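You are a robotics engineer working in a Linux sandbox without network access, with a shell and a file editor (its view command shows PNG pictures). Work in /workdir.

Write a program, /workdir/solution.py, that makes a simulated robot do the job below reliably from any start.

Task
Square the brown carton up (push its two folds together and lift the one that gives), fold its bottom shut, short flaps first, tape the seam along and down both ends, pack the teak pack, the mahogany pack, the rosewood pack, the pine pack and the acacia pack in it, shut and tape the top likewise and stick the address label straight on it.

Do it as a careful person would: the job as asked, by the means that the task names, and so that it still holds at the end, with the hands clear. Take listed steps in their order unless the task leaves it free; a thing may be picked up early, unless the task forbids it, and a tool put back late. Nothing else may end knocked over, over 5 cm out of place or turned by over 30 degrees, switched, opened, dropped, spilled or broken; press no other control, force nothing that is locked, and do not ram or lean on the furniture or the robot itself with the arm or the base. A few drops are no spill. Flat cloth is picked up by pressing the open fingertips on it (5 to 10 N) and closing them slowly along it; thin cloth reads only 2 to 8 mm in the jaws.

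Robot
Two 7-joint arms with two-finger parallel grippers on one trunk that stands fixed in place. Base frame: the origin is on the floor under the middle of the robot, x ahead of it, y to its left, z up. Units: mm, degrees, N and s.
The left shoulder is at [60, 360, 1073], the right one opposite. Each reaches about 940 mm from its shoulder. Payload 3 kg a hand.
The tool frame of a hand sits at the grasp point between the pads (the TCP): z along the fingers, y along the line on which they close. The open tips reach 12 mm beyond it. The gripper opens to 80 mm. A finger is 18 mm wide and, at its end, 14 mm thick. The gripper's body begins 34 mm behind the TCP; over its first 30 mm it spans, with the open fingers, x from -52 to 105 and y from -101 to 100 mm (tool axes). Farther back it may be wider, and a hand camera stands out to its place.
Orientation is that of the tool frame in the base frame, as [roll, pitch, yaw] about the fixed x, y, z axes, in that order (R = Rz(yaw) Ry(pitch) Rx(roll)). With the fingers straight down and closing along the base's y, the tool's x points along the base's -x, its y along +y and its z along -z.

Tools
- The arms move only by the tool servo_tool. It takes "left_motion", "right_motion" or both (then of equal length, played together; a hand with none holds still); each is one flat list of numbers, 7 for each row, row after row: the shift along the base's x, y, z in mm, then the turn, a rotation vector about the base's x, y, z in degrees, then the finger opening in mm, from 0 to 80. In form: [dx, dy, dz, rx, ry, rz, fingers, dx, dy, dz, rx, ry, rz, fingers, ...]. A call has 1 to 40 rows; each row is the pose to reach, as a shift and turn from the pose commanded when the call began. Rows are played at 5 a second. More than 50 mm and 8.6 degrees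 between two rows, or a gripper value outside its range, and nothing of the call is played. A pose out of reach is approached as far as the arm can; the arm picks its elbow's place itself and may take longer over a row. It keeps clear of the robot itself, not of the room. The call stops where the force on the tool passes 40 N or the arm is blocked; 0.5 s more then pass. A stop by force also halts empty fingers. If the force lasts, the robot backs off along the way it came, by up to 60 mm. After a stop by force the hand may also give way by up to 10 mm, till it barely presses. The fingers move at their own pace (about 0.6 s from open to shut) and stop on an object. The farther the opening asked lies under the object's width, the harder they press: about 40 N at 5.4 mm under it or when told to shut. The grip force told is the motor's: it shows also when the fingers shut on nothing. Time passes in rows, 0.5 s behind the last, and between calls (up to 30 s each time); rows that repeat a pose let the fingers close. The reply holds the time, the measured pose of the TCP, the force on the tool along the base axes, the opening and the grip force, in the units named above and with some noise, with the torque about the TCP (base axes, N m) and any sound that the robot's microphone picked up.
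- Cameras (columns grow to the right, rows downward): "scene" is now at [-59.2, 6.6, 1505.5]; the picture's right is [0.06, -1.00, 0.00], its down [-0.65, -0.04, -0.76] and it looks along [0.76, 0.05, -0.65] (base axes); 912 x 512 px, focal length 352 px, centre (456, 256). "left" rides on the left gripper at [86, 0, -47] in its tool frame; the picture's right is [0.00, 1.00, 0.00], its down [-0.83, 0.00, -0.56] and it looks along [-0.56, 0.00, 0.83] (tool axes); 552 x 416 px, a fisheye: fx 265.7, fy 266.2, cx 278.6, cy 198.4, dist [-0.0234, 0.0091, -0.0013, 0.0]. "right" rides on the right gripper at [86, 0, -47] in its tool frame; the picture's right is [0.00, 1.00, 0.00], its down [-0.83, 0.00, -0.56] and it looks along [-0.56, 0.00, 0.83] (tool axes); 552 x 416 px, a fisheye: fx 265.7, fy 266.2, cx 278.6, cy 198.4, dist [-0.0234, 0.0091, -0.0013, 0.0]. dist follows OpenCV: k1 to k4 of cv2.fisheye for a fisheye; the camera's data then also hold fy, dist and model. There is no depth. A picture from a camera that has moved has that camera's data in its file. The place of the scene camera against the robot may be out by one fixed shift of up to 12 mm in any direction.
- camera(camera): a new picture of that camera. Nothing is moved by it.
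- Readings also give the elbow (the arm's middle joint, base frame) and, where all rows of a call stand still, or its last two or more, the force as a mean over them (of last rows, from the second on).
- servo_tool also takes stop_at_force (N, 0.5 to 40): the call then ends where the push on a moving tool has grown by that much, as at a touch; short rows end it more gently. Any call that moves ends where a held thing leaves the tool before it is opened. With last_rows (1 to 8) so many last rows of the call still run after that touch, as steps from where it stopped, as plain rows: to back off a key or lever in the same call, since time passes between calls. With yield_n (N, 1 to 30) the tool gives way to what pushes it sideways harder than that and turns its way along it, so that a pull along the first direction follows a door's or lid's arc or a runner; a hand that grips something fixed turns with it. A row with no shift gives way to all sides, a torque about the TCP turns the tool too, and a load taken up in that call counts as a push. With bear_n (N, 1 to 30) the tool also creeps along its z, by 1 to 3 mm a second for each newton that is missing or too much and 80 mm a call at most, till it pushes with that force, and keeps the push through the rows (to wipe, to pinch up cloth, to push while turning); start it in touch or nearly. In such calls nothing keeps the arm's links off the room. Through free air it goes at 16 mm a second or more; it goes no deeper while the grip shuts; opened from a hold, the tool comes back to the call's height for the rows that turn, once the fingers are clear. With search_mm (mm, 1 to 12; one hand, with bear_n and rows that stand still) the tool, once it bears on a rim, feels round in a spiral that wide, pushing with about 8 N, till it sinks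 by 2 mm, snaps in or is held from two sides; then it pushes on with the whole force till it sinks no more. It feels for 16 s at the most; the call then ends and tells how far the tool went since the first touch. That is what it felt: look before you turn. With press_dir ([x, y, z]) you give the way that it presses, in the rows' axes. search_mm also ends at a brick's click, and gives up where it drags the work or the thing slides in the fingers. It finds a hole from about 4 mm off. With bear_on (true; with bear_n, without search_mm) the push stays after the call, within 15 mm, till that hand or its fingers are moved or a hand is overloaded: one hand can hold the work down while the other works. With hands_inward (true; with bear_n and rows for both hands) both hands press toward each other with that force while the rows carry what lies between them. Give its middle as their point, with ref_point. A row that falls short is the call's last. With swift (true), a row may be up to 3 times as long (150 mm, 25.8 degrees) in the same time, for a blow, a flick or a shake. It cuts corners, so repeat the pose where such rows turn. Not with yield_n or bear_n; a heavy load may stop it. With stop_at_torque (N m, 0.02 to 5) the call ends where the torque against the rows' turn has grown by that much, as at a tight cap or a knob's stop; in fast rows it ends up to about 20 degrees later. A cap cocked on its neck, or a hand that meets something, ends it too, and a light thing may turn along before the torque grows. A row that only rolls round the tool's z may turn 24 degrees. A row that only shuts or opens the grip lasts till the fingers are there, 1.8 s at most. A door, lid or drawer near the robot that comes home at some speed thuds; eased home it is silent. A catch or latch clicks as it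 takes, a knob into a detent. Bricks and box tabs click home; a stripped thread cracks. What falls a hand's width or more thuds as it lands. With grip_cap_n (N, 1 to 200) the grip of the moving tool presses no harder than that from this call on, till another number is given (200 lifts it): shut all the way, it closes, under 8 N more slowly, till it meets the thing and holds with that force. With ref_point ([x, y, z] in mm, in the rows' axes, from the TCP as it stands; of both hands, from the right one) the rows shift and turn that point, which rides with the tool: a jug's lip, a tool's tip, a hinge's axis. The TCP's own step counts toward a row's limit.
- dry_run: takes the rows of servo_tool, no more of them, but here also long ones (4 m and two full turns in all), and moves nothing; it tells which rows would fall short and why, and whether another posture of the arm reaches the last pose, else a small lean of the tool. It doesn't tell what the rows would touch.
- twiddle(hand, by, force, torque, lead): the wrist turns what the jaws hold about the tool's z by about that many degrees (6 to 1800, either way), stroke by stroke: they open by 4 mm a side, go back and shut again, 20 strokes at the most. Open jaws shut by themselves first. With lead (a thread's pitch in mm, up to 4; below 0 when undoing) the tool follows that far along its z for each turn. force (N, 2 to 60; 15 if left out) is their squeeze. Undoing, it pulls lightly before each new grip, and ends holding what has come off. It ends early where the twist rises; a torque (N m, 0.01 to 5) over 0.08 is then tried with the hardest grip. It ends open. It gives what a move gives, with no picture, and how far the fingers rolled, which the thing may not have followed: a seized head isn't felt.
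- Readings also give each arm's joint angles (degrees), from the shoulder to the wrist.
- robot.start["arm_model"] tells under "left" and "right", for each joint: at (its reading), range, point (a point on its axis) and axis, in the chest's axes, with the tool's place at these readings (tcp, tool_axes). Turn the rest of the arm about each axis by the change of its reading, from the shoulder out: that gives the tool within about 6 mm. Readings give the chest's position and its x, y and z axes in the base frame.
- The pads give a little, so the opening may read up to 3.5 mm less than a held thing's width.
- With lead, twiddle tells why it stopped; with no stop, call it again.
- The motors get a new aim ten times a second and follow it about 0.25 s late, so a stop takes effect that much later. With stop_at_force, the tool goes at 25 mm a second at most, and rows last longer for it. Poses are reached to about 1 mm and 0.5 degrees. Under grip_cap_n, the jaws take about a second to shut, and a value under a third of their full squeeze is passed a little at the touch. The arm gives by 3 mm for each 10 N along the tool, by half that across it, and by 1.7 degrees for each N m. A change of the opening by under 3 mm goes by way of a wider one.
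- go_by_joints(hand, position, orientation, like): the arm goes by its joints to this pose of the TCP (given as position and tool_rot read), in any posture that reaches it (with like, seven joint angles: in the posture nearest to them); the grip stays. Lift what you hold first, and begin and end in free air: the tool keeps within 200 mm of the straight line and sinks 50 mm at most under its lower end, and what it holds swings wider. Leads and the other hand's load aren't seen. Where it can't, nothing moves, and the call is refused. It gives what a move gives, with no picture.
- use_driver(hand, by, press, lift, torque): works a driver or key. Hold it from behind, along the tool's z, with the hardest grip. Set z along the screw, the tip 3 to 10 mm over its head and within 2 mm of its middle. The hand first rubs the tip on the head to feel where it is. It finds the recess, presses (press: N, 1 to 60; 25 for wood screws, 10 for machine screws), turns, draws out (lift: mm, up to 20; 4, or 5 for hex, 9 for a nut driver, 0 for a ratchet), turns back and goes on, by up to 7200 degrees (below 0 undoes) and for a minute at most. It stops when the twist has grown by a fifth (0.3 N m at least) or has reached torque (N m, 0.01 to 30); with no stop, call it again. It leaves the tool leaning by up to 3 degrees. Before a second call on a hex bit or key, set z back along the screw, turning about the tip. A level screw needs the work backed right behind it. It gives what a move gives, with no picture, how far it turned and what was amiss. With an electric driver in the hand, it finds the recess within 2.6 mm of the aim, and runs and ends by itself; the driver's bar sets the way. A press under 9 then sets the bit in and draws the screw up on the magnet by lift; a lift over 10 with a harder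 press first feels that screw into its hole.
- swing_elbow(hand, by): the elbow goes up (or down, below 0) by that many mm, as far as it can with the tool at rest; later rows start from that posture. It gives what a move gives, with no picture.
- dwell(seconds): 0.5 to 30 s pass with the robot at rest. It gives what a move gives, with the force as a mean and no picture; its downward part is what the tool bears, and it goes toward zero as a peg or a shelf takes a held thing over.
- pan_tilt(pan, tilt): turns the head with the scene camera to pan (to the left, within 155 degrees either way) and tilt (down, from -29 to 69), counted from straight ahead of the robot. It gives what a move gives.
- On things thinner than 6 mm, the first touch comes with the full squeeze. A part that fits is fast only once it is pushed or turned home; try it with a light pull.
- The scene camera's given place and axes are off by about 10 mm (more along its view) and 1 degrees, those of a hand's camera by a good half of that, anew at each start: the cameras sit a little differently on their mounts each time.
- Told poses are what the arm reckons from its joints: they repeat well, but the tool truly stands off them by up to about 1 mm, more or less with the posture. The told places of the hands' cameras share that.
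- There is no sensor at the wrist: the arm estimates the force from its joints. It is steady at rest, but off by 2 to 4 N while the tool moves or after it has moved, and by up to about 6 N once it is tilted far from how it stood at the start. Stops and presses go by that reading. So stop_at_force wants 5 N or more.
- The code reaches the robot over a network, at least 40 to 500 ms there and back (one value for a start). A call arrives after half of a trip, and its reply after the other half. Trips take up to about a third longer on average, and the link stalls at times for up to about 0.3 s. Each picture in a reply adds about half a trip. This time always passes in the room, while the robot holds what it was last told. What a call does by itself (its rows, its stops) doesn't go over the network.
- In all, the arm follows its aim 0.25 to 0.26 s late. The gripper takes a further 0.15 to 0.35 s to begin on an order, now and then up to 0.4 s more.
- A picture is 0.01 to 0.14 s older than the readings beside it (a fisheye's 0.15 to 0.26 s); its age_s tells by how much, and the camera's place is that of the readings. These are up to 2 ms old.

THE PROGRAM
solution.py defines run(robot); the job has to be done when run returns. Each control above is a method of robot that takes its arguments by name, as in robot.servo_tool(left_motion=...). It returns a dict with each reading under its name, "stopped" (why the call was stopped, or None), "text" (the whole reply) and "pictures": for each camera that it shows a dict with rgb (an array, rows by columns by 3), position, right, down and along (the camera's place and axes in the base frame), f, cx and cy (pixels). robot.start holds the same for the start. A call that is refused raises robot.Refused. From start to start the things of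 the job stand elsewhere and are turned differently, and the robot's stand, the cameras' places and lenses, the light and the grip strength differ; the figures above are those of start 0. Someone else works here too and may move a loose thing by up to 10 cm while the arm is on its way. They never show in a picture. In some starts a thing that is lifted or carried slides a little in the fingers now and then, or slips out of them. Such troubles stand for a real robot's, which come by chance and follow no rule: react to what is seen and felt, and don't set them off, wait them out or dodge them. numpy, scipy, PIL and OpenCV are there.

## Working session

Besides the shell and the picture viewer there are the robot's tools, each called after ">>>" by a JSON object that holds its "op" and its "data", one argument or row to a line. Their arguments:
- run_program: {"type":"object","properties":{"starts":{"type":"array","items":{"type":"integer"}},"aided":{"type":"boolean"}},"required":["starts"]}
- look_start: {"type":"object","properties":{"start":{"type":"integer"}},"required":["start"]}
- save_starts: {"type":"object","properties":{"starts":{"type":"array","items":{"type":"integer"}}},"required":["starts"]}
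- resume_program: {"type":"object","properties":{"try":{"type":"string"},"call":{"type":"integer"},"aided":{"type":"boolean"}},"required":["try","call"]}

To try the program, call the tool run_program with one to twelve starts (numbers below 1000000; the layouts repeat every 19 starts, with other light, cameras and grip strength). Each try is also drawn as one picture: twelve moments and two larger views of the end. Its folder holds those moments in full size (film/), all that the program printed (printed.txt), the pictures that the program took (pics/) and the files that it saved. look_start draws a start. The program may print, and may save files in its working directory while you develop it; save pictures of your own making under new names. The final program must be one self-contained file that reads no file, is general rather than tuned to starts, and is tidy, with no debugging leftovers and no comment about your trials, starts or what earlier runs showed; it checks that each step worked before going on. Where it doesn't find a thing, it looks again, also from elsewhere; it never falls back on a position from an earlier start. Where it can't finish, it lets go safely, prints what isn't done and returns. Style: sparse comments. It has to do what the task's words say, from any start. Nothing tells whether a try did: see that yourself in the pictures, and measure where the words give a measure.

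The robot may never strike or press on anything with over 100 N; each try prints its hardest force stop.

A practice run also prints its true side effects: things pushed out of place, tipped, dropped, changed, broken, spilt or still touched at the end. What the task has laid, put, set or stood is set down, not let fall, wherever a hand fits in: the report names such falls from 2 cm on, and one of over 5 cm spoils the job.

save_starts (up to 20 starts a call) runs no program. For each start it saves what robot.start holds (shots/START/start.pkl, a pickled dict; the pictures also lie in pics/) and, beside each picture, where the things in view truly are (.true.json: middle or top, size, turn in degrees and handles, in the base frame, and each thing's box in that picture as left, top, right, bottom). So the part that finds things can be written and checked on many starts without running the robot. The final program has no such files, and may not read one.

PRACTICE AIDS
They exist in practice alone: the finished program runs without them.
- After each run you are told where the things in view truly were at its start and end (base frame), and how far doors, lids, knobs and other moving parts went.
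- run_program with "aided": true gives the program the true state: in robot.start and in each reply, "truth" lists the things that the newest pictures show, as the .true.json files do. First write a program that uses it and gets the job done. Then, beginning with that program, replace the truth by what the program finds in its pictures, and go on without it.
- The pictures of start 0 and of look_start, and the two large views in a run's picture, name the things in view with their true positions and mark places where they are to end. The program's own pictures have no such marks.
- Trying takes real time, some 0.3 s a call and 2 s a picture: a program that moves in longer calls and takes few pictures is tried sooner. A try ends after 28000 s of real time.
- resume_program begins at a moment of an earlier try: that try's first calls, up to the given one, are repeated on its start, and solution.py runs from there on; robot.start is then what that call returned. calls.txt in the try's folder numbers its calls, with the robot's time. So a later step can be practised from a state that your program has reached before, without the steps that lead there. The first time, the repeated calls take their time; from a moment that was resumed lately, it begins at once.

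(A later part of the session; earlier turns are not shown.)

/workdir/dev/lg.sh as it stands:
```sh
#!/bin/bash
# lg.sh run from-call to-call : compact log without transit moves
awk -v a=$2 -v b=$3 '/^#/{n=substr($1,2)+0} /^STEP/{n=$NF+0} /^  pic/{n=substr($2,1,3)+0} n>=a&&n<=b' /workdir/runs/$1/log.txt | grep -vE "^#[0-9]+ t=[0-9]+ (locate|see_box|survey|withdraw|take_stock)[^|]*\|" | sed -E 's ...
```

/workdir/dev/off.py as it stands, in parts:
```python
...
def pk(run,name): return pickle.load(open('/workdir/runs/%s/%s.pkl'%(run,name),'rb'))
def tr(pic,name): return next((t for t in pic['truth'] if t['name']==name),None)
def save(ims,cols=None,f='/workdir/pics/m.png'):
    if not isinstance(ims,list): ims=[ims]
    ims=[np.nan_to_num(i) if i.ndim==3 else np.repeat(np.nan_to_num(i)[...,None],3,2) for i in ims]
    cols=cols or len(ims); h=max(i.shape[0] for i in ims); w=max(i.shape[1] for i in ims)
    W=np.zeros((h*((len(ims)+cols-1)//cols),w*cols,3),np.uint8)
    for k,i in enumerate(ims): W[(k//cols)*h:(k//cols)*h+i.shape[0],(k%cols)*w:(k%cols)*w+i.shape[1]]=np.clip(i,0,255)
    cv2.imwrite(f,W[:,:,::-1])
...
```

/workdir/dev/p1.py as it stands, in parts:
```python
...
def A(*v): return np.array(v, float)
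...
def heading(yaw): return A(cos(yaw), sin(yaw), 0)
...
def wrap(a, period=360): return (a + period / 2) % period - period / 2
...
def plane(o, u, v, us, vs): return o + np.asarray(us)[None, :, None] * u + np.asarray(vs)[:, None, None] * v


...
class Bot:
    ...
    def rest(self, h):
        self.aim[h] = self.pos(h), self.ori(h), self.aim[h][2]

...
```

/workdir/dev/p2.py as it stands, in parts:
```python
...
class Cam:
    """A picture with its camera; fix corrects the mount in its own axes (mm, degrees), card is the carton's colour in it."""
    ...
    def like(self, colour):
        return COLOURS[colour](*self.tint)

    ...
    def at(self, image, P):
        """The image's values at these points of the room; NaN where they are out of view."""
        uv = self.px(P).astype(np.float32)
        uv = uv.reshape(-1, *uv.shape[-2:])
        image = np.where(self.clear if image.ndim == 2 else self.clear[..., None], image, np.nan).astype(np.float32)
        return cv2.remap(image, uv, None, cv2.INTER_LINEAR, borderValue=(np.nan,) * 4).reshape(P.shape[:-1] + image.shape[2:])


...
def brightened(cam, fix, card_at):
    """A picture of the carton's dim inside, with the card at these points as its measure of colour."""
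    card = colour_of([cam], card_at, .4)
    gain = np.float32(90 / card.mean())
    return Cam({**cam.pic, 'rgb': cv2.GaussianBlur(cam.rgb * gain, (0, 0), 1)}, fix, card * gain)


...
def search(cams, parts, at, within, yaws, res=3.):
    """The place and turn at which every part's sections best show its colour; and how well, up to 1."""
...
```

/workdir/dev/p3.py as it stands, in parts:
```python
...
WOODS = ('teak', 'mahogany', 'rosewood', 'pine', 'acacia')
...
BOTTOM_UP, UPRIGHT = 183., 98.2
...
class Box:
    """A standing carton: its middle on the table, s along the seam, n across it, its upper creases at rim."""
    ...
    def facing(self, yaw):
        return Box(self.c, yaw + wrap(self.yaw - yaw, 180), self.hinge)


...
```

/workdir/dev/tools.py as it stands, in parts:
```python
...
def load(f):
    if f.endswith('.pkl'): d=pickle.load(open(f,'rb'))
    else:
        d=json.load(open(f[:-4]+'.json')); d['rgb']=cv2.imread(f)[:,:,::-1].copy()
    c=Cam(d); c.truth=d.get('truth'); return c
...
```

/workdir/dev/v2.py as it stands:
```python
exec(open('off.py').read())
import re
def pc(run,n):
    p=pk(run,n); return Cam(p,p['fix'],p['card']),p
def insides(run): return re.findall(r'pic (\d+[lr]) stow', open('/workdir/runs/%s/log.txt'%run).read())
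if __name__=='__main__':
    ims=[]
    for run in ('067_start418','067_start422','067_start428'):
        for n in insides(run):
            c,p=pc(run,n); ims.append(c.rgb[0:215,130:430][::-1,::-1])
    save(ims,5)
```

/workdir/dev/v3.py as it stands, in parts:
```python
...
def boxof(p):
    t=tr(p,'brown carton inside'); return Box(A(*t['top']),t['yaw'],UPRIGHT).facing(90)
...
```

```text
truly, at the start (base frame, mm): brown carton middle [670.0, 78.0, 742.0], turned -75.0 degrees; teak pack middle [672.0, 445.0, 754.0], turned 30.0 degrees; brown carton inside top [627.0, 66.0, 828.0], turned -75.0 degrees; mahogany pack middle [612.0, 311.0, 754.0], turned -68.0 degrees; rosewood pack middle [846.0, 200.0, 754.0], turned -99.0 degrees; pine pack middle [939.0, 395.0, 754.0], turned 67.0 degrees; acacia pack middle [776.0, 380.0, 754.0], turned 73.0 degrees; address label middle [703.0, -440.0, 815.0], turned -76.0 degrees; brown carton back bottom flap middle [623.0, -111.0, 752.0], turned to 0.0 degrees (shut 90.0, open 0.0); brown carton back wall middle [714.0, -86.0, 752.0], turned to 178.0 degrees (shut 90.0, open 0.0); brown carton front bottom flap middle [580.0, 54.0, 742.0], turned to 0.0 degrees (shut 90.0, open 0.0); brown carton left bottom flap middle [574.0, 89.0, 749.0], turned to 0.0 degrees (shut 90.0, open 0.0); brown carton left wall middle [661.0, 112.0, 749.0], turned to 2.0 degrees (shut 90.0, open 0.0); brown carton left top flap middle [748.0, 135.0, 749.0], turned to 0.0 degrees (shut 90.0, open 0.0); red tape gun middle [755.0, -256.0, 769.0], turned -2.0 degrees; brown carton front top flap middle [761.0, 102.0, 742.0], turned to 0.0 degrees (shut 90.0, open 0.0)
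truly, at the end (base frame, mm): brown carton middle [589.0, -38.0, 792.0], turned 89.0 degrees; brown carton inside top [676.0, -39.0, 748.0], turned 89.0 degrees; mahogany pack middle [699.0, -132.0, 761.0], turned -2.0 degrees; rosewood pack middle [704.0, -39.0, 758.0], turned -1.0 degrees; pine pack middle [676.0, 111.0, 754.0], turned -2.0 degrees; acacia pack middle [776.0, 380.0, 754.0], turned 73.0 degrees; address label middle [703.0, -440.0, 815.0], turned -76.0 degrees; label feeder middle [729.0, -434.0, 777.0], turned -76.0 degrees
truly, parts that move: brown carton back bottom flap turns from 90 (shut) to 0 (open) degrees: 0 at the start, 0 to 90.3 on the way, 90 at the end; brown carton back wall turns from 90 (shut) to 0 (open) degrees: 178 at the start, 45.8 to 178 on the way, 90.4 at the end; brown carton front bottom flap turns from 90 (shut) to 0 (open) degrees: 0 at the start, 0 to 90.3 on the way, 90.1 at the end; brown carton left bottom flap turns from 90 (shut) to 0 (open) degrees: 0 at the start, 0 to 151.9 on the way, 89.8 at the end; brown carton left wall turns from 90 (shut) to 0 (open) degrees: 2 at the start, 2 to 134.2 on the way, 89.6 at the end; brown carton left top flap turns from 90 (shut) to 0 (open) degrees: 0 at the start, -0.1 to 0 on the way, -0.1 at the end; brown carton front top flap turns from 90 (shut) to 0 (open) degrees: 0 at the start, -0.2 to 1.4 on the way, -0.1 at the end; brown carton back top flap turns from 90 (shut) to 0 (open) degrees: 0 at the start, -1.5 to 1.1 on the way, -1.5 at the end
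t=360 #194 tape: stopped in row 1 (right hand): the held thing left the tool; the comma
t=480 #286 forced drop of gun at [ 680. -256. 1085.]
t=480 #286 tape: forced drop
t=705 #435 forced drop of pack at [687.  31. 975.]
t=705 #435 pack: forced drop
t=1003 #634 forced drop of pack at [717.  86. 975.]
t=1003 #634 pack: forced drop
t=1041 #662 pack: the pine pack is out of reach
t=1072 #686 pack: the pine pack is out of reach
t=1105 #710 pack: the pine pack is out of reach
Stopped: the pine pack is out of reach. Not done: pack the pine pack; pack the acacia pack; bring the carton to the middle; fold the top's short flaps; turn the carton; fold the top's long flaps; tape the top's seam and one end; turn the carton round; tape the top's other end; stick the label on; put the tape gun back

start 447: the program ran to its end; ended at 642 s after 372 calls; force stops 0; side effects: none; picture: runs/068_start447/film.png
truly, at the start (base frame, mm): brown carton middle [659.0, 54.0, 742.0], turned -85.0 degrees; teak pack middle [621.0, 258.0, 754.0], turned 57.0 degrees; brown carton inside top [615.0, 50.0, 828.0], turned -85.0 degrees; mahogany pack middle [859.0, 233.0, 754.0], turned 117.0 degrees; rosewood pack middle [889.0, 369.0, 754.0], turned 131.0 degrees; pine pack middle [882.0, -46.0, 754.0], turned 58.0 degrees; acacia pack middle [605.0, 427.0, 754.0], turned 75.0 degrees; address label middle [688.0, -508.0, 815.0], turned -82.0 degrees; brown carton back bottom flap middle [580.0, -123.0, 752.0], turned to 0.0 degrees (shut 90.0, open 0.0); brown carton back wall middle [673.0, -115.0, 752.0], turned to 178.0 degrees (shut 90.0, open 0.0); brown carton front bottom flap middle [566.0, 46.0, 742.0], turned to 0.0 degrees (shut 90.0, open 0.0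); brown carton left bottom flap middle [567.0, 82.0, 749.0], turned to 0.0 degrees (shut 90.0, open 0.0); brown carton left wall middle [656.0, 89.0, 749.0], turned to 2.0 degrees (shut 90.0, open 0.0); brown carton back top flap middle [767.0, -108.0, 752.0], turned to 0.0 degrees (shut 90.0, open 0.0); brown carton left top flap middle [746.0, 96.0, 749.0], turned to 0.0 degrees (shut 90.0, open 0.0); brown carton front top flap middle [753.0, 62.0, 742.0], turned to 0.0 degrees (shut 90.0, open 0.0)
truly, at the end (base frame, mm): brown carton middle [681.0, -76.0, 876.0], turned 4.0 degrees; teak pack middle [621.0, 258.0, 754.0], turned 57.0 degrees; brown carton inside top [674.0, 10.0, 921.0], turned 4.0 degrees; mahogany pack middle [859.0, 233.0, 754.0], turned 117.0 degrees; rosewood pack middle [889.0, 369.0, 754.0], turned 131.0 degrees; pine pack middle [882.0, -46.0, 754.0], turned 58.0 degrees; acacia pack middle [605.0, 427.0, 754.0], turned 75.0 degrees; address label middle [688.0, -508.0, 815.0], turned -82.0 degrees; label feeder middle [714.0, -504.0, 777.0], turned -82.0 degrees
truly, parts that move: brown carton back bottom flap turns from 90 (shut) to 0 (open) degrees: 0 at the start, 0 to 90.3 on the way, 90 at the end; brown carton back wall turns from 90 (shut) to 0 (open) degrees: 178 at the start, 45.8 to 178 on the way, 90.9 at the end; brown carton front bottom flap turns from 90 (shut) to 0 (open) degrees: 0 at the start, -0.1 to 90.3 on the way, 90.2 at the end; brown carton left bottom flap turns from 90 (shut) to 0 (open) degrees: 0 at the start, 0 to 150.6 on the way, 89.9 at the end; brown carton left wall turns from 90 (shut) to 0 (open) degrees: 2 at the start, 2 to 134.2 on the way, 89.1 at the end; brown carton back top flap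 turns from 90 (shut) to 0 (open) degrees: 0 at the start, -0.1 to 0.9 on the way, 0.6 at the end; brown carton left top flap turns from 90 (shut) to 0 (open) degrees: 0 at the start, 0 to 0 on the way, -0 at the end; brown carton front top flap turns from 90 (shut) to 0 (open) degrees: 0 at the start, -0.1 to 1.3 on the way, 0.4 at the end
t=369 #183 forced drop of gun at [ 715. -276. 1064.]
t=369 #183 tape: forced drop
t=487 #266 forced drop of gun at [ 652. -237. 1168.]
t=487 #266 tape: forced drop
t=533 #301 tape: it is nowhere to be seen
t=583 #334 tape: it is nowhere to be seen
t=632 #367 tape: it is nowhere to be seen
Stopped: it is nowhere to be seen. Not done: tape the bottom's other end; turn the carton; lay it on its side; stand it upright; pack the teak pack; pack the mahogany pack; pack the rosewood pack; pack the pine pack; pack the acacia pack; bring the carton to the middle; fold the top's short flaps; turn the carton; fold the top's long flaps; tape the top's seam and one end; turn the carton round; tape the top's other end; stick the label on; put the tape gun back

start 448: the program ran to its end; ended at 871 s after 507 calls; force stops 0; side effects: teak pack was dropped, not set down; teak pack was let fall 8 cm into its place; picture: runs/068_start448/film.png
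truly, at the start (base frame, mm): teak pack middle [910.0, 169.0, 754.0], turned -152.0 degrees; brown carton inside top [677.0, -80.0, 828.0], turned -110.0 degrees; mahogany pack middle [682.0, 279.0, 754.0], turned -151.0 degrees; rosewood pack middle [745.0, 131.0, 754.0], turned 154.0 degrees; pine pack middle [914.0, -123.0, 754.0], turned -96.0 degrees; acacia pack middle [879.0, 298.0, 754.0], turned -28.0 degrees; address label middle [661.0, -645.0, 815.0], turned -74.0 degrees; brown carton right bottom flap middle [563.0, -257.0, 745.0], turned to -0.0 degrees (shut 90.0, open 0.0); brown carton back bottom flap middle [572.0, -223.0, 752.0], turned to 0.0 degrees (shut 90.0, open 0.0); brown carton back wall middle [660.0, -255.0, 752.0], turned to 178.0 degrees (shut 90.0, open 0.0); brown carton back top flap middle [748.0, -288.0, 752.0], turned to 0.0 degrees (shut 90.0, open 0.0); red tape gun middle [749.0, -463.0, 769.0], turned 2.0 degrees; brown carton front bottom flap middle [631.0, -63.0, 742.0], turned to 0.0 degrees (shut 90.0, open 0.0); brown carton left bottom flap middle [647.0, -32.0, 749.0], turned to 0.0 degrees (shut 90.0, open 0.0); brown carton left wall middle [731.0, -63.0, 749.0], turned to 2.0 degrees (shut 90.0, open 0.0); brown carton front top flap middle [807.0, -128.0, 742.0], turned to 0.0 degrees (shut 90.0, open 0.0)
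truly, at the end (base frame, mm): brown carton middle [589.0, -70.0, 792.0], turned 90.0 degrees; teak pack middle [769.0, 312.0, 769.0], turned -137.0 degrees; brown carton inside top [676.0, -71.0, 748.0], turned 90.0 degrees; mahogany pack middle [675.0, 284.0, 754.0], turned -145.0 degrees; rosewood pack middle [745.0, 131.0, 754.0], turned 154.0 degrees; pine pack middle [914.0, -123.0, 754.0], turned -96.0 degrees; acacia pack middle [881.0, 300.0, 754.0], turned -32.0 degrees; address label middle [661.0, -645.0, 815.0], turned -74.0 degrees; brown carton left top flap middle [675.0, -192.0, 882.0], turned to -0.0 degrees (shut 90.0, open 0.0); label feeder middle [686.0, -638.0, 777.0], turned -74.0 degrees
truly, parts that move: brown carton right bottom flap turns from 90 (shut) to 0 (open) degrees: -0 at the start, -0 to 152.2 on the way, 89.9 at the end; brown carton back bottom flap turns from 90 (shut) to 0 (open) degrees: 0 at the start, 0 to 90.3 on the way, 90.2 at the end; brown carton back wall turns from 90 (shut) to 0 (open) degrees: 178 at the start, 46.1 to 178 on the way, 90.5 at the end; brown carton back top flap turns from 90 (shut) to 0 (open) degrees: 0 at the start, -0.3 to 0.8 on the way, 0.4 at the end; brown carton front bottom flap turns from 90 (shut) to 0 (open) degrees: 0 at the start, -0.2 to 90.4 on the way, 90.1 at the end; brown carton left bottom flap turns from 90 (shut) to 0 (open) degrees: 0 at the start, 0 to 154 on the way, 89.9 at the end; brown carton left wall turns from 90 (shut) to 0 (open) degrees: 2 at the start, 2 to 133.9 on the way, 89.5 at the end; brown carton front top flap turns from 90 (shut) to 0 (open) degrees: 0 at the start, -0.2 to 1.3 on the way, 1.2 at the end
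t=371 #186 forced drop of gun at [ 710. -449.  819.]
t=371 #186 tape: forced drop
t=721 #406 pack: stopped in row 4 (left hand): the held thing left the tool; the comman
t=770 #438 pack: a pose is out of reach
t=816 #470 pack: a pose is out of reach
t=863 #502 pack: a pose is out of reach
Stopped: a pose is out of reach. Not done: pack the teak pack; pack the mahogany pack; pack the rosewood pack; pack the pine pack; pack the acacia pack; bring the carton to the middle; fold the top's short flaps; turn the carton; fold the top's long flaps; tape the top's seam and one end; turn the carton round; tape the top's other end; stick the label on; put the tape gun back

start 450: the program ran to its end; ended at 1434 s after 921 calls; force stops 1, the hardest at 40 N; side effects: sample gun on the floor; picture: runs/068_start450/film.png
truly, at the start (base frame, mm): teak pack middle [592.0, 481.0, 754.0], turned 45.0 degrees; brown carton inside top [685.0, 215.0, 828.0], turned -90.0 degrees; mahogany pack middle [929.0, 425.0, 754.0], turned -86.0 degrees; rosewood pack middle [718.0, 420.0, 754.0], turned 122.0 degrees; pine pack middle [942.0, 312.0, 754.0], turned -87.0 degrees; acacia pack middle [678.0, 602.0, 754.0], turned -125.0 degrees; address label middle [725.0, -315.0, 815.0], turned -90.0 degrees; brown carton back bottom flap middle [636.0, 45.0, 752.0], turned to 0.0 degrees (shut 90.0, open 0.0); brown carton right bottom flap middle [640.0, 10.0, 745.0], turned to -0.0 degrees (shut 90.0, open 0.0); brown carton left bottom flap middle [640.0, 250.0, 749.0], turned to 0.0 degrees (shut 90.0, open 0.0); brown carton front bottom flap middle [636.0, 215.0, 742.0], turned to 0.0 degrees (shut 90.0, open 0.0); brown carton left wall middle [730.0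, 250.0, 749.0], turned to 2.0 degrees (shut 90.0, open 0.0); brown carton back wall middle [730.0, 45.0, 752.0], turned to 178.0 degrees (shut 90.0, open 0.0)
truly, at the end (base frame, mm): brown carton middle [683.0, 33.0, 792.0], turned -176.0 degrees; address label middle [725.0, -315.0, 815.0], turned -90.0 degrees
truly, parts that move: brown carton back bottom flap turns from 90 (shut) to 0 (open) degrees: 0 at the start, 0 to 90.4 on the way, 90 at the end; brown carton right bottom flap turns from 90 (shut) to 0 (open) degrees: -0 at the start, -0 to 154.5 on the way, 89.7 at the end; brown carton left bottom flap turns from 90 (shut) to 0 (open) degrees: 0 at the start, 0 to 153.8 on the way, 89.7 at the end; brown carton front bottom flap turns from 90 (shut) to 0 (open) degrees: 0 at the start, -0.3 to 90.4 on the way, 90 at the end; brown carton left wall turns from 90 (shut) to 0 (open) degrees: 2 at the start, 2 to 134.8 on the way, 89.8 at the end; brown carton back wall turns from 90 (shut) to 0 (open) degrees: 178 at the start, 45.2 to 178 on the way, 90.2 at the end; brown carton back top flap turns from 90 (shut) to 0 (open) degrees: 0 at the start, -1.5 to 90.3 on the way, 90.2 at the end; brown carton left top flap turns from 90 (shut) to 0 (open) degrees: 0 at the start, -0.1 to 137.3 on the way, 90 at the end
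t=423 #246 forced drop of gun at [ 661. -132. 1126.]
t=423 #246 tape: forced drop
t=643 #397 forced drop of pack at [688. 118. 916.]
t=643 #397 pack: forced drop
t=829 #517 forced drop of pack at [709. 107. 839.]
t=961 #604 forced drop of pack at [677. 602. 975.]
t=961 #604 pack: forced drop
t=1132 #710 fold_long: stopped in row 13 (left hand): the force on the tool passed its limit 
t=1235 #772 forced drop of gun at [ 473.   68. 1090.]
t=1235 #772 tape: forced drop
t=1333 #844 tape: a pose is out of reach
t=1364 #868 tape: a pose is out of reach
t=1395 #892 tape: a pose is out of reach
t=1427 #916 tape: a pose is out of reach
Stopped: a pose is out of reach. Not done: tape the top's other end; stick the label on; put the tape gun back

start 453: the program ran to its end; ended at 501 s after 298 calls; force stops 0; side effects: none; picture: runs/068_start453/film.png
truly, at the start (base frame, mm): brown carton middle [678.0, 31.0, 742.0], turned -99.0 degrees; teak pack middle [574.0, 236.0, 754.0], turned 117.0 degrees; brown carton inside top [634.0, 38.0, 828.0], turned -99.0 degrees; mahogany pack middle [697.0, 392.0, 754.0], turned 100.0 degrees; rosewood pack middle [833.0, 373.0, 754.0], turned -97.0 degrees; pine pack middle [895.0, 67.0, 754.0], turned 66.0 degrees; acacia pack middle [685.0, 233.0, 754.0], turned -108.0 degrees; address label middle [848.0, -537.0, 815.0], turned -100.0 degrees; brown carton back wall middle [651.0, -137.0, 752.0], turned to 178.0 degrees (shut 90.0, open 0.0); brown carton back top flap middle [744.0, -151.0, 752.0], turned to 0.0 degrees (shut 90.0, open 0.0); brown carton back bottom flap middle [559.0, -122.0, 752.0], turned to 0.0 degrees (shut 90.0, open 0.0); brown carton right bottom flap middle [557.0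, -157.0, 745.0], turned to -0.0 degrees (shut 90.0, open 0.0); red tape gun middle [746.0, -345.0, 769.0], turned -10.0 degrees; brown carton front top flap middle [771.0, 16.0, 742.0], turned to 0.0 degrees (shut 90.0, open 0.0); brown carton front bottom flap middle [585.0, 46.0, 742.0], turned to 0.0 degrees (shut 90.0, open 0.0); brown carton left wall middle [684.0, 66.0, 749.0], turned to 2.0 degrees (shut 90.0, open 0.0)
truly, at the end (base frame, mm): brown carton middle [681.0, -116.0, 876.0], turned 4.0 degrees; teak pack middle [574.0, 236.0, 754.0], turned 117.0 degrees; brown carton inside top [675.0, -30.0, 921.0], turned 4.0 degrees; mahogany pack middle [697.0, 392.0, 754.0], turned 100.0 degrees; rosewood pack middle [833.0, 373.0, 754.0], turned -97.0 degrees; pine pack middle [895.0, 67.0, 754.0], turned 66.0 degrees; acacia pack middle [685.0, 233.0, 754.0], turned -108.0 degrees; address label middle [848.0, -537.0, 815.0], turned -100.0 degrees
truly, parts that move: brown carton back wall turns from 90 (shut) to 0 (open) degrees: 178 at the start, 45.8 to 178 on the way, 90.4 at the end; brown carton back top flap turns from 90 (shut) to 0 (open) degrees: 0 at the start, -0.3 to 0.6 on the way, 0.3 at the end; brown carton back bottom flap turns from 90 (shut) to 0 (open) degrees: 0 at the start, 0 to 90.4 on the way, 90.1 at the end; brown carton right bottom flap turns from 90 (shut) to 0 (open) degrees: -0 at the start, -0 to 150.8 on the way, 91.7 at the end; brown carton front top flap turns from 90 (shut) to 0 (open) degrees: 0 at the start, 0 to 1.2 on the way, 0.5 at the end; brown carton front bottom flap turns from 90 (shut) to 0 (open) degrees: 0 at the start, -0.1 to 90.4 on the way, 90.4 at the end; brown carton left wall turns from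 90 (shut) to 0 (open) degrees: 2 at the start, 2 to 134.2 on the way, 89.6 at the end; brown carton left bottom flap turns from 90 (shut) to 0 (open) degrees: 0 at the start, 0 to 156.8 on the way, 92.9 at the end
t=326 #168 tape: stopped in row 18 (right hand): the held thing left the tool; the comm
t=424 #240 tape: a pose is out of reach
t=446 #256 tape: a pose is out of reach
t=468 #273 tape: a pose is out of reach
t=491 #290 tape: a pose is out of reach
Stopped: a pose is out of reach. Not done: tape the bottom's other end; turn the carton; lay it on its side; stand it upright; pack the teak pack; pack the mahogany pack; pack the rosewood pack; pack the pine pack; pack the acacia pack; bring the carton to the middle; fold the top's short flaps; turn the carton; fold the top's long flaps; tape the top's seam and one end; turn the carton round; tape the top's other end; stick the label on; put the tape gun back

start 454: the program ran to its end; ended at 2217 s after 1159 calls; force stops 1, the hardest at 56 N; side effects: none; picture: runs/068_start454/film.png
truly, at the start (base frame, mm): brown carton middle [730.0, 15.0, 742.0], turned -90.0 degrees; teak pack middle [595.0, 256.0, 754.0], turned 167.0 degrees; brown carton inside top [685.0, 15.0, 828.0], turned -90.0 degrees; mahogany pack middle [921.0, 215.0, 754.0], turned -13.0 degrees; rosewood pack middle [780.0, 193.0, 754.0], turned -85.0 degrees; pine pack middle [834.0, 353.0, 754.0], turned 69.0 degrees; acacia pack middle [650.0, 412.0, 754.0], turned -142.0 degrees; address label middle [725.0, -515.0, 815.0], turned -90.0 degrees; brown carton back bottom flap middle [636.0, -155.0, 752.0], turned to 0.0 degrees (shut 90.0, open 0.0); brown carton right bottom flap middle [640.0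, -190.0, 745.0], turned to -0.0 degrees (shut 90.0, open 0.0); brown carton back wall middle [730.0, -155.0, 752.0], turned to 178.0 degrees (shut 90.0, open 0.0); brown carton left bottom flap middle [640.0, 50.0, 749.0], turned to 0.0 degrees (shut 90.0, open 0.0); brown carton front bottom flap middle [636.0, 15.0, 742.0], turned to 0.0 degrees (shut 90.0, open 0.0); brown carton left wall middle [730.0, 50.0, 749.0], turned to 2.0 degrees (shut 90.0, open 0.0); brown carton back top flap middle [824.0, -155.0, 752.0], turned to 0.0 degrees (shut 90.0, open 0.0); red tape gun middle [744.0, -363.0, 769.0], turned 5.0 degrees
truly, at the end (base frame, mm): brown carton middle [686.0, -107.0, 792.0], turned -176.0 degrees; address label middle [686.0, -64.0, 845.0], turned 94.0 degrees
truly, parts that move: brown carton back bottom flap turns from 90 (shut) to 0 (open) degrees: 0 at the start, 0 to 90.7 on the way, 90 at the end; brown carton right bottom flap turns from 90 (shut) to 0 (open) degrees: -0 at the start, -0 to 152.4 on the way, 89.7 at the end; brown carton back wall turns from 90 (shut) to 0 (open) degrees: 178 at the start, 45.6 to 178 on the way, 91 at the end; brown carton left bottom flap turns from 90 (shut) to 0 (open) degrees: 0 at the start, 0 to 152.2 on the way, 89.7 at the end; brown carton front bottom flap turns from 90 (shut) to 0 (open) degrees: 0 at the start, -0.2 to 90.7 on the way, 90 at the end; brown carton left wall turns from 90 (shut) to 0 (open) degrees: 2 at the start, 2 to 134.4 on the way, 89 at the end; brown carton back top flap turns from 90 (shut) to 0 (open) degrees: 0 at the start, -1.5 to 90.3 on the way, 90.1 at the end; brown carton right wall turns from 90 (shut) to 0 (open) degrees: 2 at the start, 2 to 92.1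 on the way, 89 at the end
t=351 #167 forced drop of gun at [ 765.  -26. 1146.]
t=353 #168 tape: stopped in row 4 (right hand): the force on the tool passed its limit 
t=509 #241 forced drop of gun at [ 600. -381.  829.]
t=509 #241 tape: forced drop
t=574 #281 forced drop of gun at [ 659. -263. 1168.]
t=574 #281 tape: forced drop
t=1102 #554 forced drop of pack at [706. -32. 848.]
t=1216 #613 forced drop of pack at [712.  98. 975.]
t=1216 #613 pack: forced drop
t=1458 #762 forced drop of pack at [660. -82. 896.]
t=1458 #762 pack: forced drop
t=1556 #822 pack: stopped in row 8 (left hand): the held thing left the tool; the comman
The carton is packed, taped and labelled.
```

```bash
cd /workdir/dev; cat > gp.py <<'E'
import sys,glob,pickle,re
# true poses of a thing in the pictures after each drop
for run in sys.argv[1:]:
    L=open('/workdir/runs/%s/log.txt'%run).read().split('\n'); want=None; n=0
    for i,l in enumerate(L):
        m=re.match(r'#(\d+)',l)
        if m: n=int(m.group(1)); last=l
        if 'FORCED DROP' in l or 'left the tool' in l and l.startswith('  !!'):
            nxt=l if 'FORCED' in l else L[i+1]
            kind='gun' if 'gun' in l or 'tape' in nxt else 'pack'
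            pos=re.search(r'\[[^]]*\]',nxt).group(0); got=None
            if kind=='pack':
                wood=[x for x in L[:i] if x.startswith('STEP')][-1].split("'")[1]
            for f in sorted(glob.glob('/workdir/runs/%s/[0-9]*.pkl'%run),key=lambda f:int(re.search(r'/(\d+)[a-z]\.pkl',f).group(1))):
                k=int(re.search(r'/(\d+)[a-z]\.pkl',f).group(1))
                if n<k<n+45:
                    for t in pickle.load(open(f,'rb'))['truth']:
                        if t['name']==('red tape gun' if kind=='gun' else wood+' pack') and not got: got=(k,t)
            print(run[-3:],n,'forced' if 'FORCED' in l else 'REAL',kind if kind=='gun' else wood,pos,got and (got[0],*[got[1].get(k) for k in ('centre','yaw','tilt','foot_top_z')]))
E
python3 gp.py $(cd ../runs; ls -d 068_*) | sed -E 's/\.0//g; s/ +/ /g'
```

```text
437 350 forced teak [670. 476. 805.] (361, [669, 476, 754], -128, 0, [740, 768])
437 392 forced teak [687. -21. 891.] (403, [686, -21, 758], -180, 0, [744, 772])
438 251 forced gun [ 448. 45. 1175.] None
438 363 forced teak [689. 57. 891.] (374, [689, 57, 758], -180, 0, [744, 772])
438 461 forced rosewood [706. 135. 975.] (472, [708, 84, 776], -137, 22, [744, 808])
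438 548 forced pine [824. 456. 805.] (559, [825, 455, 754], -6, 0, [740, 768])
439 266 forced gun [ 664. -211. 1168.] None
439 371 forced teak [652. 125. 975.] (382, [653, 95, 761], -1, 180, [747, 775])
442 158 forced gun [ 650. -272. 1168.] (176, [686, -246, 769], 3, 0, [740, 798])
442 198 forced gun [ 765. -16. 1134.] None
443 265 forced gun [ 573. -165. 1173.] None
443 377 forced teak [704. -21. 820.] (380, [704, -20, 758], -180, 0, [744, 772])
443 491 forced rosewood [687. -40. 935.] (502, [685, -40, 758], -179, 0, [743, 772])
443 547 forced pine [703. 181. 975.] (558, [708, 184, 754], -172, 0, [740, 768])
443 649 forced acacia [670. -79. 886.] (660, [667, -79, 813], 1, 0, [799, 828])
444 152 forced gun [ 696. -112. 1168.] (171, [817, -62, 789], -164, 90, [676, 903])
446 193 REAL gun [ 732. -257. 819.] None
446 286 forced gun [ 680. -256. 1085.] (305, [714, -242, 769], -5, 0, [740, 798])
446 435 forced teak [687. 31. 975.] (446, [685, 32, 761], 2, 0, [747, 775])
446 634 forced pine [717. 86. 975.] (645, [676, 111, 754], -2, 0, [740, 768])
447 183 forced gun [ 715. -276. 1064.] None
447 266 forced gun [ 652. -237. 1168.] (279, [583, -121, 781], 0, 90, [643, 919])
448 186 forced gun [ 710. -449. 819.] None
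448 405 REAL teak [815. 217. 975.] (417, [769, 312, 769], -137, 161, [740, 797])
450 246 forced gun [ 661. -132. 1126.] (264, [695, -119, 769], 2, 0, [740, 798])
450 397 forced teak [688. 118. 916.] (408, [686, 117, 758], 0, 0, [744, 772])
450 517 forced rosewood [709. 107. 839.] (520, [706, 107, 758], 178, 0, [743, 772])
450 604 forced acacia [677. 602. 975.] (615, [672, 601, 754], -123, 0, [740, 768])
450 772 forced gun [ 473. 68. 1090.] None
453 167 REAL gun [ 661. -255. 1168.] None
454 167 forced gun [ 765. -26. 1146.] (187, [797, -292, 767], -99, 176, [727, 808])
454 241 forced gun [ 600. -381. 829.] (260, [626, -385, 769], 1, 0, [740, 798])
454 281 forced gun [ 659. -263. 1168.] (293, [586, -221, 767], 11, 174, [721, 812])
454 554 forced teak [706. -32. 848.] (557, [705, -32, 758], 179, 0, [743, 772])
454 613 forced mahogany [712. 98. 975.] (624, [715, 132, 763], 39, 90, [740, 786])
454 762 forced rosewood [660. -82. 896.] (773, [658, -82, 758], -2, 0, [743, 772])
454 820 REAL pine [741. 131. 974.] (833, [801, 286, 754], 52, 0, [740, 768])
```

```bash
cd /workdir/dev; ls ../runs/068_start444/film | tail -5; python3 - <<'E'
import cv2,glob,numpy as np
ims=[]
for s in (444,447,453,442):
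    f=sorted(glob.glob('/workdir/runs/068_start%d/film/*.png'%s))[-1]; im=cv2.imread(f); print(f,im.shape); ims.append(cv2.resize(im,(760,int(760*im.shape[0]/im.shape[1]))))
cv2.imwrite('/workdir/pics/m.png',np.vstack([np.hstack(ims[:2]),np.hstack(ims[2:])]))
E
```

```text
07_212s.png
08_265s.png
09_311s.png
10_385s.png
11_442s.png
/workdir/runs/068_start444/film/11_442s.png (400, 640, 3)
/workdir/runs/068_start447/film/11_642s.png (400, 640, 3)
/workdir/runs/068_start453/film/11_501s.png (400, 640, 3)
/workdir/runs/068_start442/film/11_460s.png (400, 640, 3)
```

View /workdir/pics/m.png

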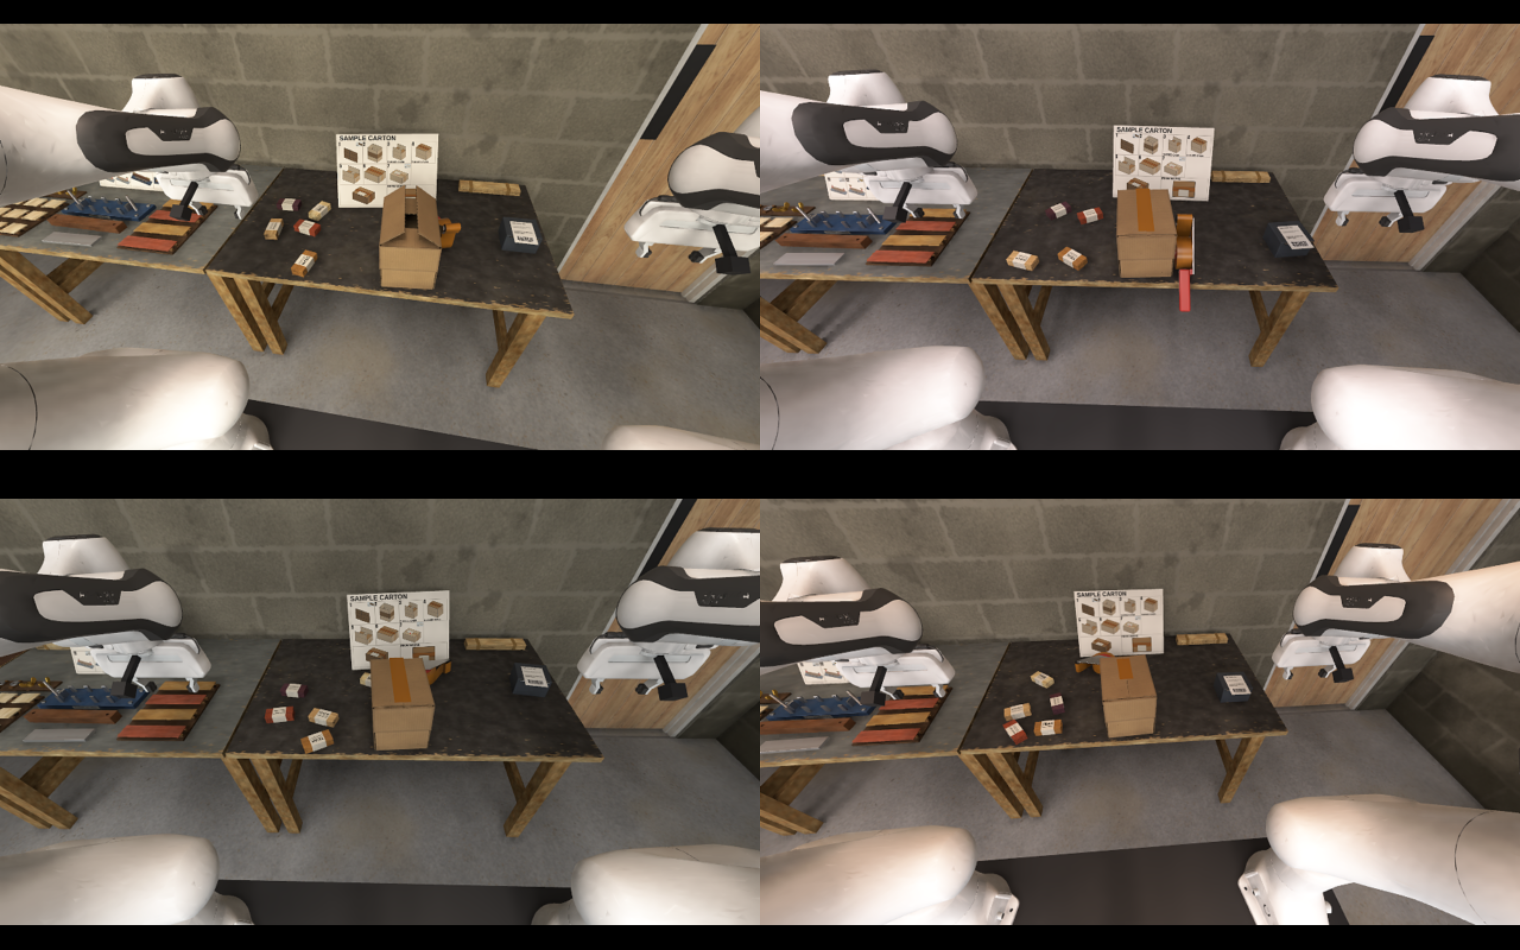

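```bash
cd /workdir/dev; for a in "437 393 432" "439 372 392" "443 650 675" ; do set -- $a; echo "== $1"; ./lg.sh 068_start$1 $2 $3 170 | grep -E "find|TROUBLE|STEP|!!" | head -8; done; echo == 448;  ./lg.sh 068_start448 405 440 190 | grep -vE "^ pic" | grep -vE "^#[0-9]+ t=[0-9]+ (see_|arrange)"| head -30; echo == 438;  ./lg.sh 068_start438 462 640 190 | grep -E "find [a-z]+/[0-9]|find .* NONE|TROUBLE|STEP|!!|shove|regrip" | grep -v "find box" | head -30
```

```text
== 437
STEP pack ('teak',) call 397
 find box/85 x2 score 0.67 fit 0.73 [675.5 -21 ] 90.0 err [1.5 1 ] 0.0
 find teak x1 NONE (first shape: score 0.34 fit 0.82) [687.5 -18 ] -2
 find teak x1 NONE (first shape: score 0.18 fit 0.19) [690.5 -1.1] -10
 find teak x1 NONE (first shape: score 0.11 fit 0.00) [558.5 226.9] 78
 find teak x1 NONE (first shape: score 0.19 fit 0.17) [805 465.4] -18
 find teak x1 NONE (first shape: score 0.21 fit 0.00) [808 771.4] -90
 find teak x1 NONE (first shape: score 0.52 fit 0.33) [688 -17.6] -2
== 439
STEP pack ('teak',) call 376
 find box/85 x2 score 0.74 fit 0.78 [675.9 6.8] 90.3 err [-0.1 -2.2] 0.3
 find teak x1 NONE (first shape: score 0.31 fit 0.65) [654.9 96.8] -2
== 443
STEP pack ('acacia',) call 654
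 find box/85 x2 score 0.39 fit 0.63 [645.4 -79.2] 90.2 err [0.4 -0.2] 0.2
 find acacia x1 NONE (first shape: score 0.17 fit 0.32) [678.4 -88.2] -2
 find acacia x1 NONE (first shape: score 0.08 fit 0.00) [749.3 -85.4] 46
 find acacia x1 NONE (first shape: score 0.35 fit 0.42) [632.3 -85.4] -82
== 448
#405 t=719 move_pack:1282 | l [814 217 815] g[-0.1 0.1 0.3] F[-1 -2 -2] 45.6/37
 !! stopped in row 4 (left hand): the held thing left the tool; the commanded pose is now the measured one ['stopped in row 4 (left hand): the held thing left the tool; the commanded pose is
#406 t=721 enter:1293 | l [815 217 975] g[0 0 0] F[-2 -1 -0] 0.0/28 heard: thud
TROUBLE Trouble('stopped in row 4 (left hand): the held thing left the tool; the commanded pose is now the measured one')
STEP pack ('teak',) call 411
 find box/85 x2 score 0.65 fit 0.78 [675.9 -68.7] 89.3 err [-0.1 2.3] -0.7
 find teak x1 NONE (first shape: score 0.07 fit 0.00) [651.9 24.3] 86
 find teak x1 NONE (first shape: score 0.61 fit 0.33) [769.7 315.7] 38
 find teak x1 NONE (first shape: score 0.60 fit 0.31) [736.7 282.7] -50
 find teak/lying x1 score 0.52 fit 0.40 [778.5 321.9] 41.3 err [9.5 9.9] -1.7
 find teak x1 NONE (first shape: score 0.12 fit 0.24) [910 -123.7] -90
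 find teak x1 NONE (first shape: score 0.14 fit 0.00) [979 -312.7] -82
 !! a pose is out of reach ['left hand out of reach, approached as far as the arm can: row 3 (row 3: the arm is stretched; short by 8.0 mm and 0.0 degrees)']
TROUBLE OutOfReach('a pose is out of reach')
== 438
STEP pack ('rosewood',) call 466
 find rosewood/56.0 x1 score 0.78 fit 0.57 [701.7 80.7] 39.6 err [-6.3 -3.3] -3.4
#485 t=846 shove:1331 | l [706 21 795] g[-0.6 -0.4 -0.2] F[1 2 2] 0.0/27
#486 t=848 shove:1332 | l [708 10 782] g[2.4 2.1 7.5] F[-0 7 14] 0.0/27
#487 t=850 shove:1333 | l [708 10 781] g[2.4 2 7.3] F[0 6 14] 0.0/27
#488 t=851 shove:1334 | l [706 47 776] g[-0.6 -0.5 0.2] F[-0 0 0] 0.0/27
 find rosewood/56.0 x1 score 0.74 fit 0.70 [700 96.5] 34.4 err [-5 -3.5] -1.6
#495 t=864 shove:1331 | l [705 21 794] g[-0.7 -0.1 -0.5] F[-2 4 -0] 0.0/27
#496 t=866 shove:1332 | l [708 14 781] g[2 2.4 6.9] F[1 8 12] 0.0/27
#497 t=868 shove:1333 | l [708 14 781] g[1.9 2.4 6.8] F[1 7 11] 0.0/26
#498 t=869 shove:1334 | l [706 46 776] g[-0.6 -0.9 -0.1] F[0 1 -1] 0.0/27
 find rosewood/56.0 x1 score 0.80 fit 0.62 [705.2 92.9] 24.4 err [-5.8 -4.1] -0.6
#505 t=882 shove:1331 | l [706 21 795] g[-0.4 -0.3 -0.2] F[-0 1 1] 0.0/27
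#506 t=883 shove:1332 | l [707 20 779] g[0.5 -1.3 5.1] F[-2 -2 10] 0.0/27
#507 t=885 shove:1333 | l [706 20 779] g[0.3 -1.8 5.2] F[-0 -1 9] 0.0/27
#508 t=886 shove:1334 | l [707 47 776] g[-0.5 0.2 0.3] F[-1 1 -0] 0.0/27
 find rosewood/28.0 x1 score 0.82 fit 0.87 [721.6 89.1] -1.6 err [1.6 -0.9] 0.4
STEP pack ('pine',) call 510
TROUBLE Trouble('forced drop')
STEP pack ('pine',) call 553
 find pine x1 NONE (first shape: score 0.14 fit 0.40) [712.7 143.2] -90
 find pine/28.0 x1 score 0.62 fit 0.72 [710.6 42.3] -2.1 err [0.6 -0.7] -0.1
 !! stopped in row 3 (left hand): the force on the tool changed by as much as was asked; the commanded pose now lies on the row's line, as far along as the tool got ["stopped in row 3 (left 
#597 t=1033 regrip:1377 | l [709 42 787] g[0 0 0] F[0 1 2] 79.9/0
#598 t=1034 regrip:1382 | l [709 42 787] g[-0.1 0 0.1] F[0 1 2] 79.9/0
#599 t=1037 regrip:1383 | l [708 43 974] g[-1.2 0.2 -0.5] F[-0 1 0] 79.9/0
 find pine/28.0 x1 score 0.60 fit 0.73 [710.1 42.3] -1.9 err [0.1 -0.7] 0.1
 !! stopped in row 3 (left hand): the force on the tool changed by as much as was asked; the commanded pose now lies on the row's line, as far along as the tool got ["stopped in row 3 (left 
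#605 t=1050 regrip:1377 | l [710 43 787] g[0 0 0] F[0 0 2] 79.9/0
#606 t=1051 regrip:1382 | l [710 43 787] g[0.1 0.1 0.2] F[-0 1 2] 79.9/0
```

```bash
cd /workdir/dev; cat > v6.py <<'E'
from v2 import *
from v3 import boxof
def arr(run): return re.findall(r'pic (\d+[lr]) arrange', open('/workdir/runs/%s/log.txt'%run).read())
if __name__=='__main__':
  ims=[]
  for s,wood,after in ((437,'teak',393),(439,'teak',372),(443,'acacia',650),(438,'pine',590)):
    run='068_start%d'%s; n=next(n for n in arr(run) if int(n[:-1])>after); p=pk(run,n)
    try: box=boxof(p)
    except Exception: box=Box(A(645,-79,0) if s==443 else A(675,7,0) if s==439 else A(681,60,0),90,UPRIGHT)
    c=brightened(Cam(p,p['fix']),p['fix'],plane(box.c + Z * 7, box.s, box.n, range(-115, 116, 5), range(-20, 81, 5)))
    t=tr(p,wood+' pack'); P=A(*t['centre']); u=heading(t['yaw']); tint=np.dstack(c.tint)
    w=np.nanmedian(c.at(tint,plane(P+Z*14,u,np.cross(Z,u),[-40,-35,-30,30,35,40],[-12,0,12])).reshape(-1,3),0)
    wh=np.nanmedian(c.at(tint,plane(P+Z*14,u,np.cross(Z,u),range(-18,19,4),range(-18,19,4))).reshape(-1,3),0)
    print(s,n,c.card,'%.2f '*6%(*w,*wh),p['card'])
    for im in (c.rgb,c.like('dim '+wood)*255,c.like('dim white')*255): ims.append(im[0:215,130:430][::-1,::-1])
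  save(ims,6)
E
python3 v6.py
```

```text
437 411r [118.3  90.1  61.7] -0.36 0.23 0.46 0.49 -0.13 -0.20  [165.5 128.1  88. ]
439 390l [121.9  89.1  59. ] -0.65 0.32 0.64 0.46 -0.13 -0.19  [137.5 106.1  76.6]
443 668r [116.9  90.7  62.4] 0.59 -0.06 0.06 1.15 -0.24 -0.25  [130.7 110.5  80.3]
438 592l [128.9  86.5  54.6] 0.46 -0.09 0.06 0.61 -0.19 -0.19  [184.8 134.   85.3]
```

View /workdir/pics/m.png

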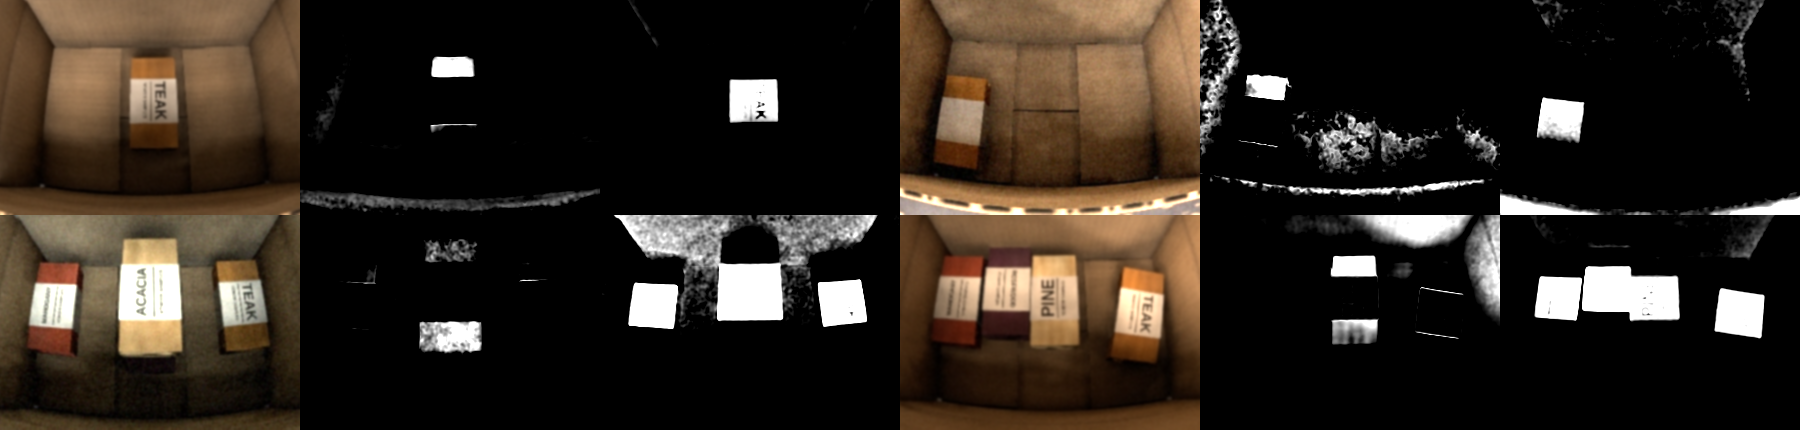

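```bash
cd /workdir/dev; cat > v7.py <<'E'
from v2 import *
import sys
for run in sys.argv[1:]:
    L=open('/workdir/runs/%s/log.txt'%run).read()
    st=[int(x) for x in re.findall(r'STEP fold_short \(141[^)]*\) call (\d+)',L)]
    if not st: continue
    fs=sorted(glob.glob('/workdir/runs/%s/[0-9]*.pkl'%run),key=lambda f:int(re.search(r'/(\d+)[a-z]\.pkl',f).group(1)))
    T={}; rest={}
    for f in fs:
        k=int(re.search(r'/(\d+)[a-z]\.pkl',f).group(1))
        if st[0]-30<k<st[0]+30:
            for t in pickle.load(open(f,'rb'))['truth']:
                if k<st[0]+9: T[t['name']]=t
                if k>st[0]+9 and t['name'] in('brown carton left top flap','brown carton right top flap','brown carton back top flap','brown carton front top flap') and t['now']>60: rest.setdefault(t['name'][13],t['now'])
    c=T.get('brown carton inside'); 
    if not c: print(run,'no inside',rest); continue
    box=Box(A(*c['top']),c['yaw'],UPRIGHT).facing(90)
    print(run[-3:],rest,' '.join('%s %.0f/%.0f/%.0f y%.0f'%(w[:2],(A(*t['centre'])-box.c)@box.s,(A(*t['centre'])-box.c)@box.n,t['foot_top_z'][1]-740,wrap(t['yaw']-box.yaw-90,180)) for w in WOODS for t in [T.get(w+' pack')] if t))
E
python3 v7.py $(cd ../runs; ls -d 067_* 068_*)
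```

```text
418 {'l': 86.4, 'r': 86.5} te -92/23/35 y0 ma 98/24/35 y1 ro -0/25/32 y-1 pi -0/24/60 y0 ac -0/28/88 y-1
419 {'l': 86.5, 'r': 86.4} te -93/25/35 y0 ma 98/23/35 y0 ro 0/26/32 y0 pi -1/27/60 y-1 ac -1/27/88 y0
420 {'l': 86.5, 'r': 86.5} te -94/24/35 y0 ma 97/21/35 y1 ro -1/27/32 y1 pi -0/31/60 y1 ac -1/27/88 y1
421 {'r': 86.5, 'l': 86.5} te -93/25/35 y2 ma 97/21/35 y1 ro 0/25/32 y0 pi 0/27/60 y0 ac 0/27/88 y0
422 {'l': 86.5, 'r': 86.5} te -92/26/35 y1 ma 97/23/35 y2 ro 1/26/32 y1 pi 1/25/60 y0 ac 1/26/88 y0
424 {'l': 86.5, 'r': 86.5} te -93/26/35 y1 ma 97/24/35 y1 ro 1/26/32 y0 pi 1/27/60 y0 ac 1/28/88 y0
428 {'r': 86.5, 'l': 86.4} te -92/24/35 y0 ma 99/25/35 y1 ro 1/28/32 y-1 pi -0/26/60 y0 ac 2/26/88 y-1
431 {'l': 86.5, 'r': 86.5} te -93/24/35 y0 ma 98/25/35 y1 ro 1/26/32 y0 pi 10/24/60 y3 ac 0/28/88 y0
434 {'l': 86.5, 'r': 86.4} te -93/24/35 y0 ma 98/23/35 y1 ro -1/24/32 y0 pi -1/27/60 y-1 ac -1/28/87 y-1
435 {'r': 86.4, 'l': 86.5} te -95/26/35 y1 ma 96/23/35 y1 ro -3/26/32 y0 pi -3/28/60 y1 ac -3/27/88 y0
436 {'l': 86.5, 'r': 86.5} te -93/24/35 y-1 ma 98/24/35 y1 ro 3/27/32 y0 pi 2/27/60 y0 ac 2/28/88 y0
438 {'r': 83.4, 'l': 83.4} te -84/8/35 y-14 ma 98/24/35 y0 ro 46/37/35 y0 pi -1/28/32 y0 ac -1/28/63 y-1
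450 {'l': 83.5, 'r': 86.5} te -84/4/35 y-15 ma 98/23/35 y0 ro -1/27/32 y0 pi 12/24/60 y2 ac 0/26/88 y0
454 {'l': 86.5, 'r': 86.5} te -92/29/35 y1 ma 99/23/36 y1 ro 0/11/32 y-1 pi 1/27/60 y0 ac 2/27/88 y0
```

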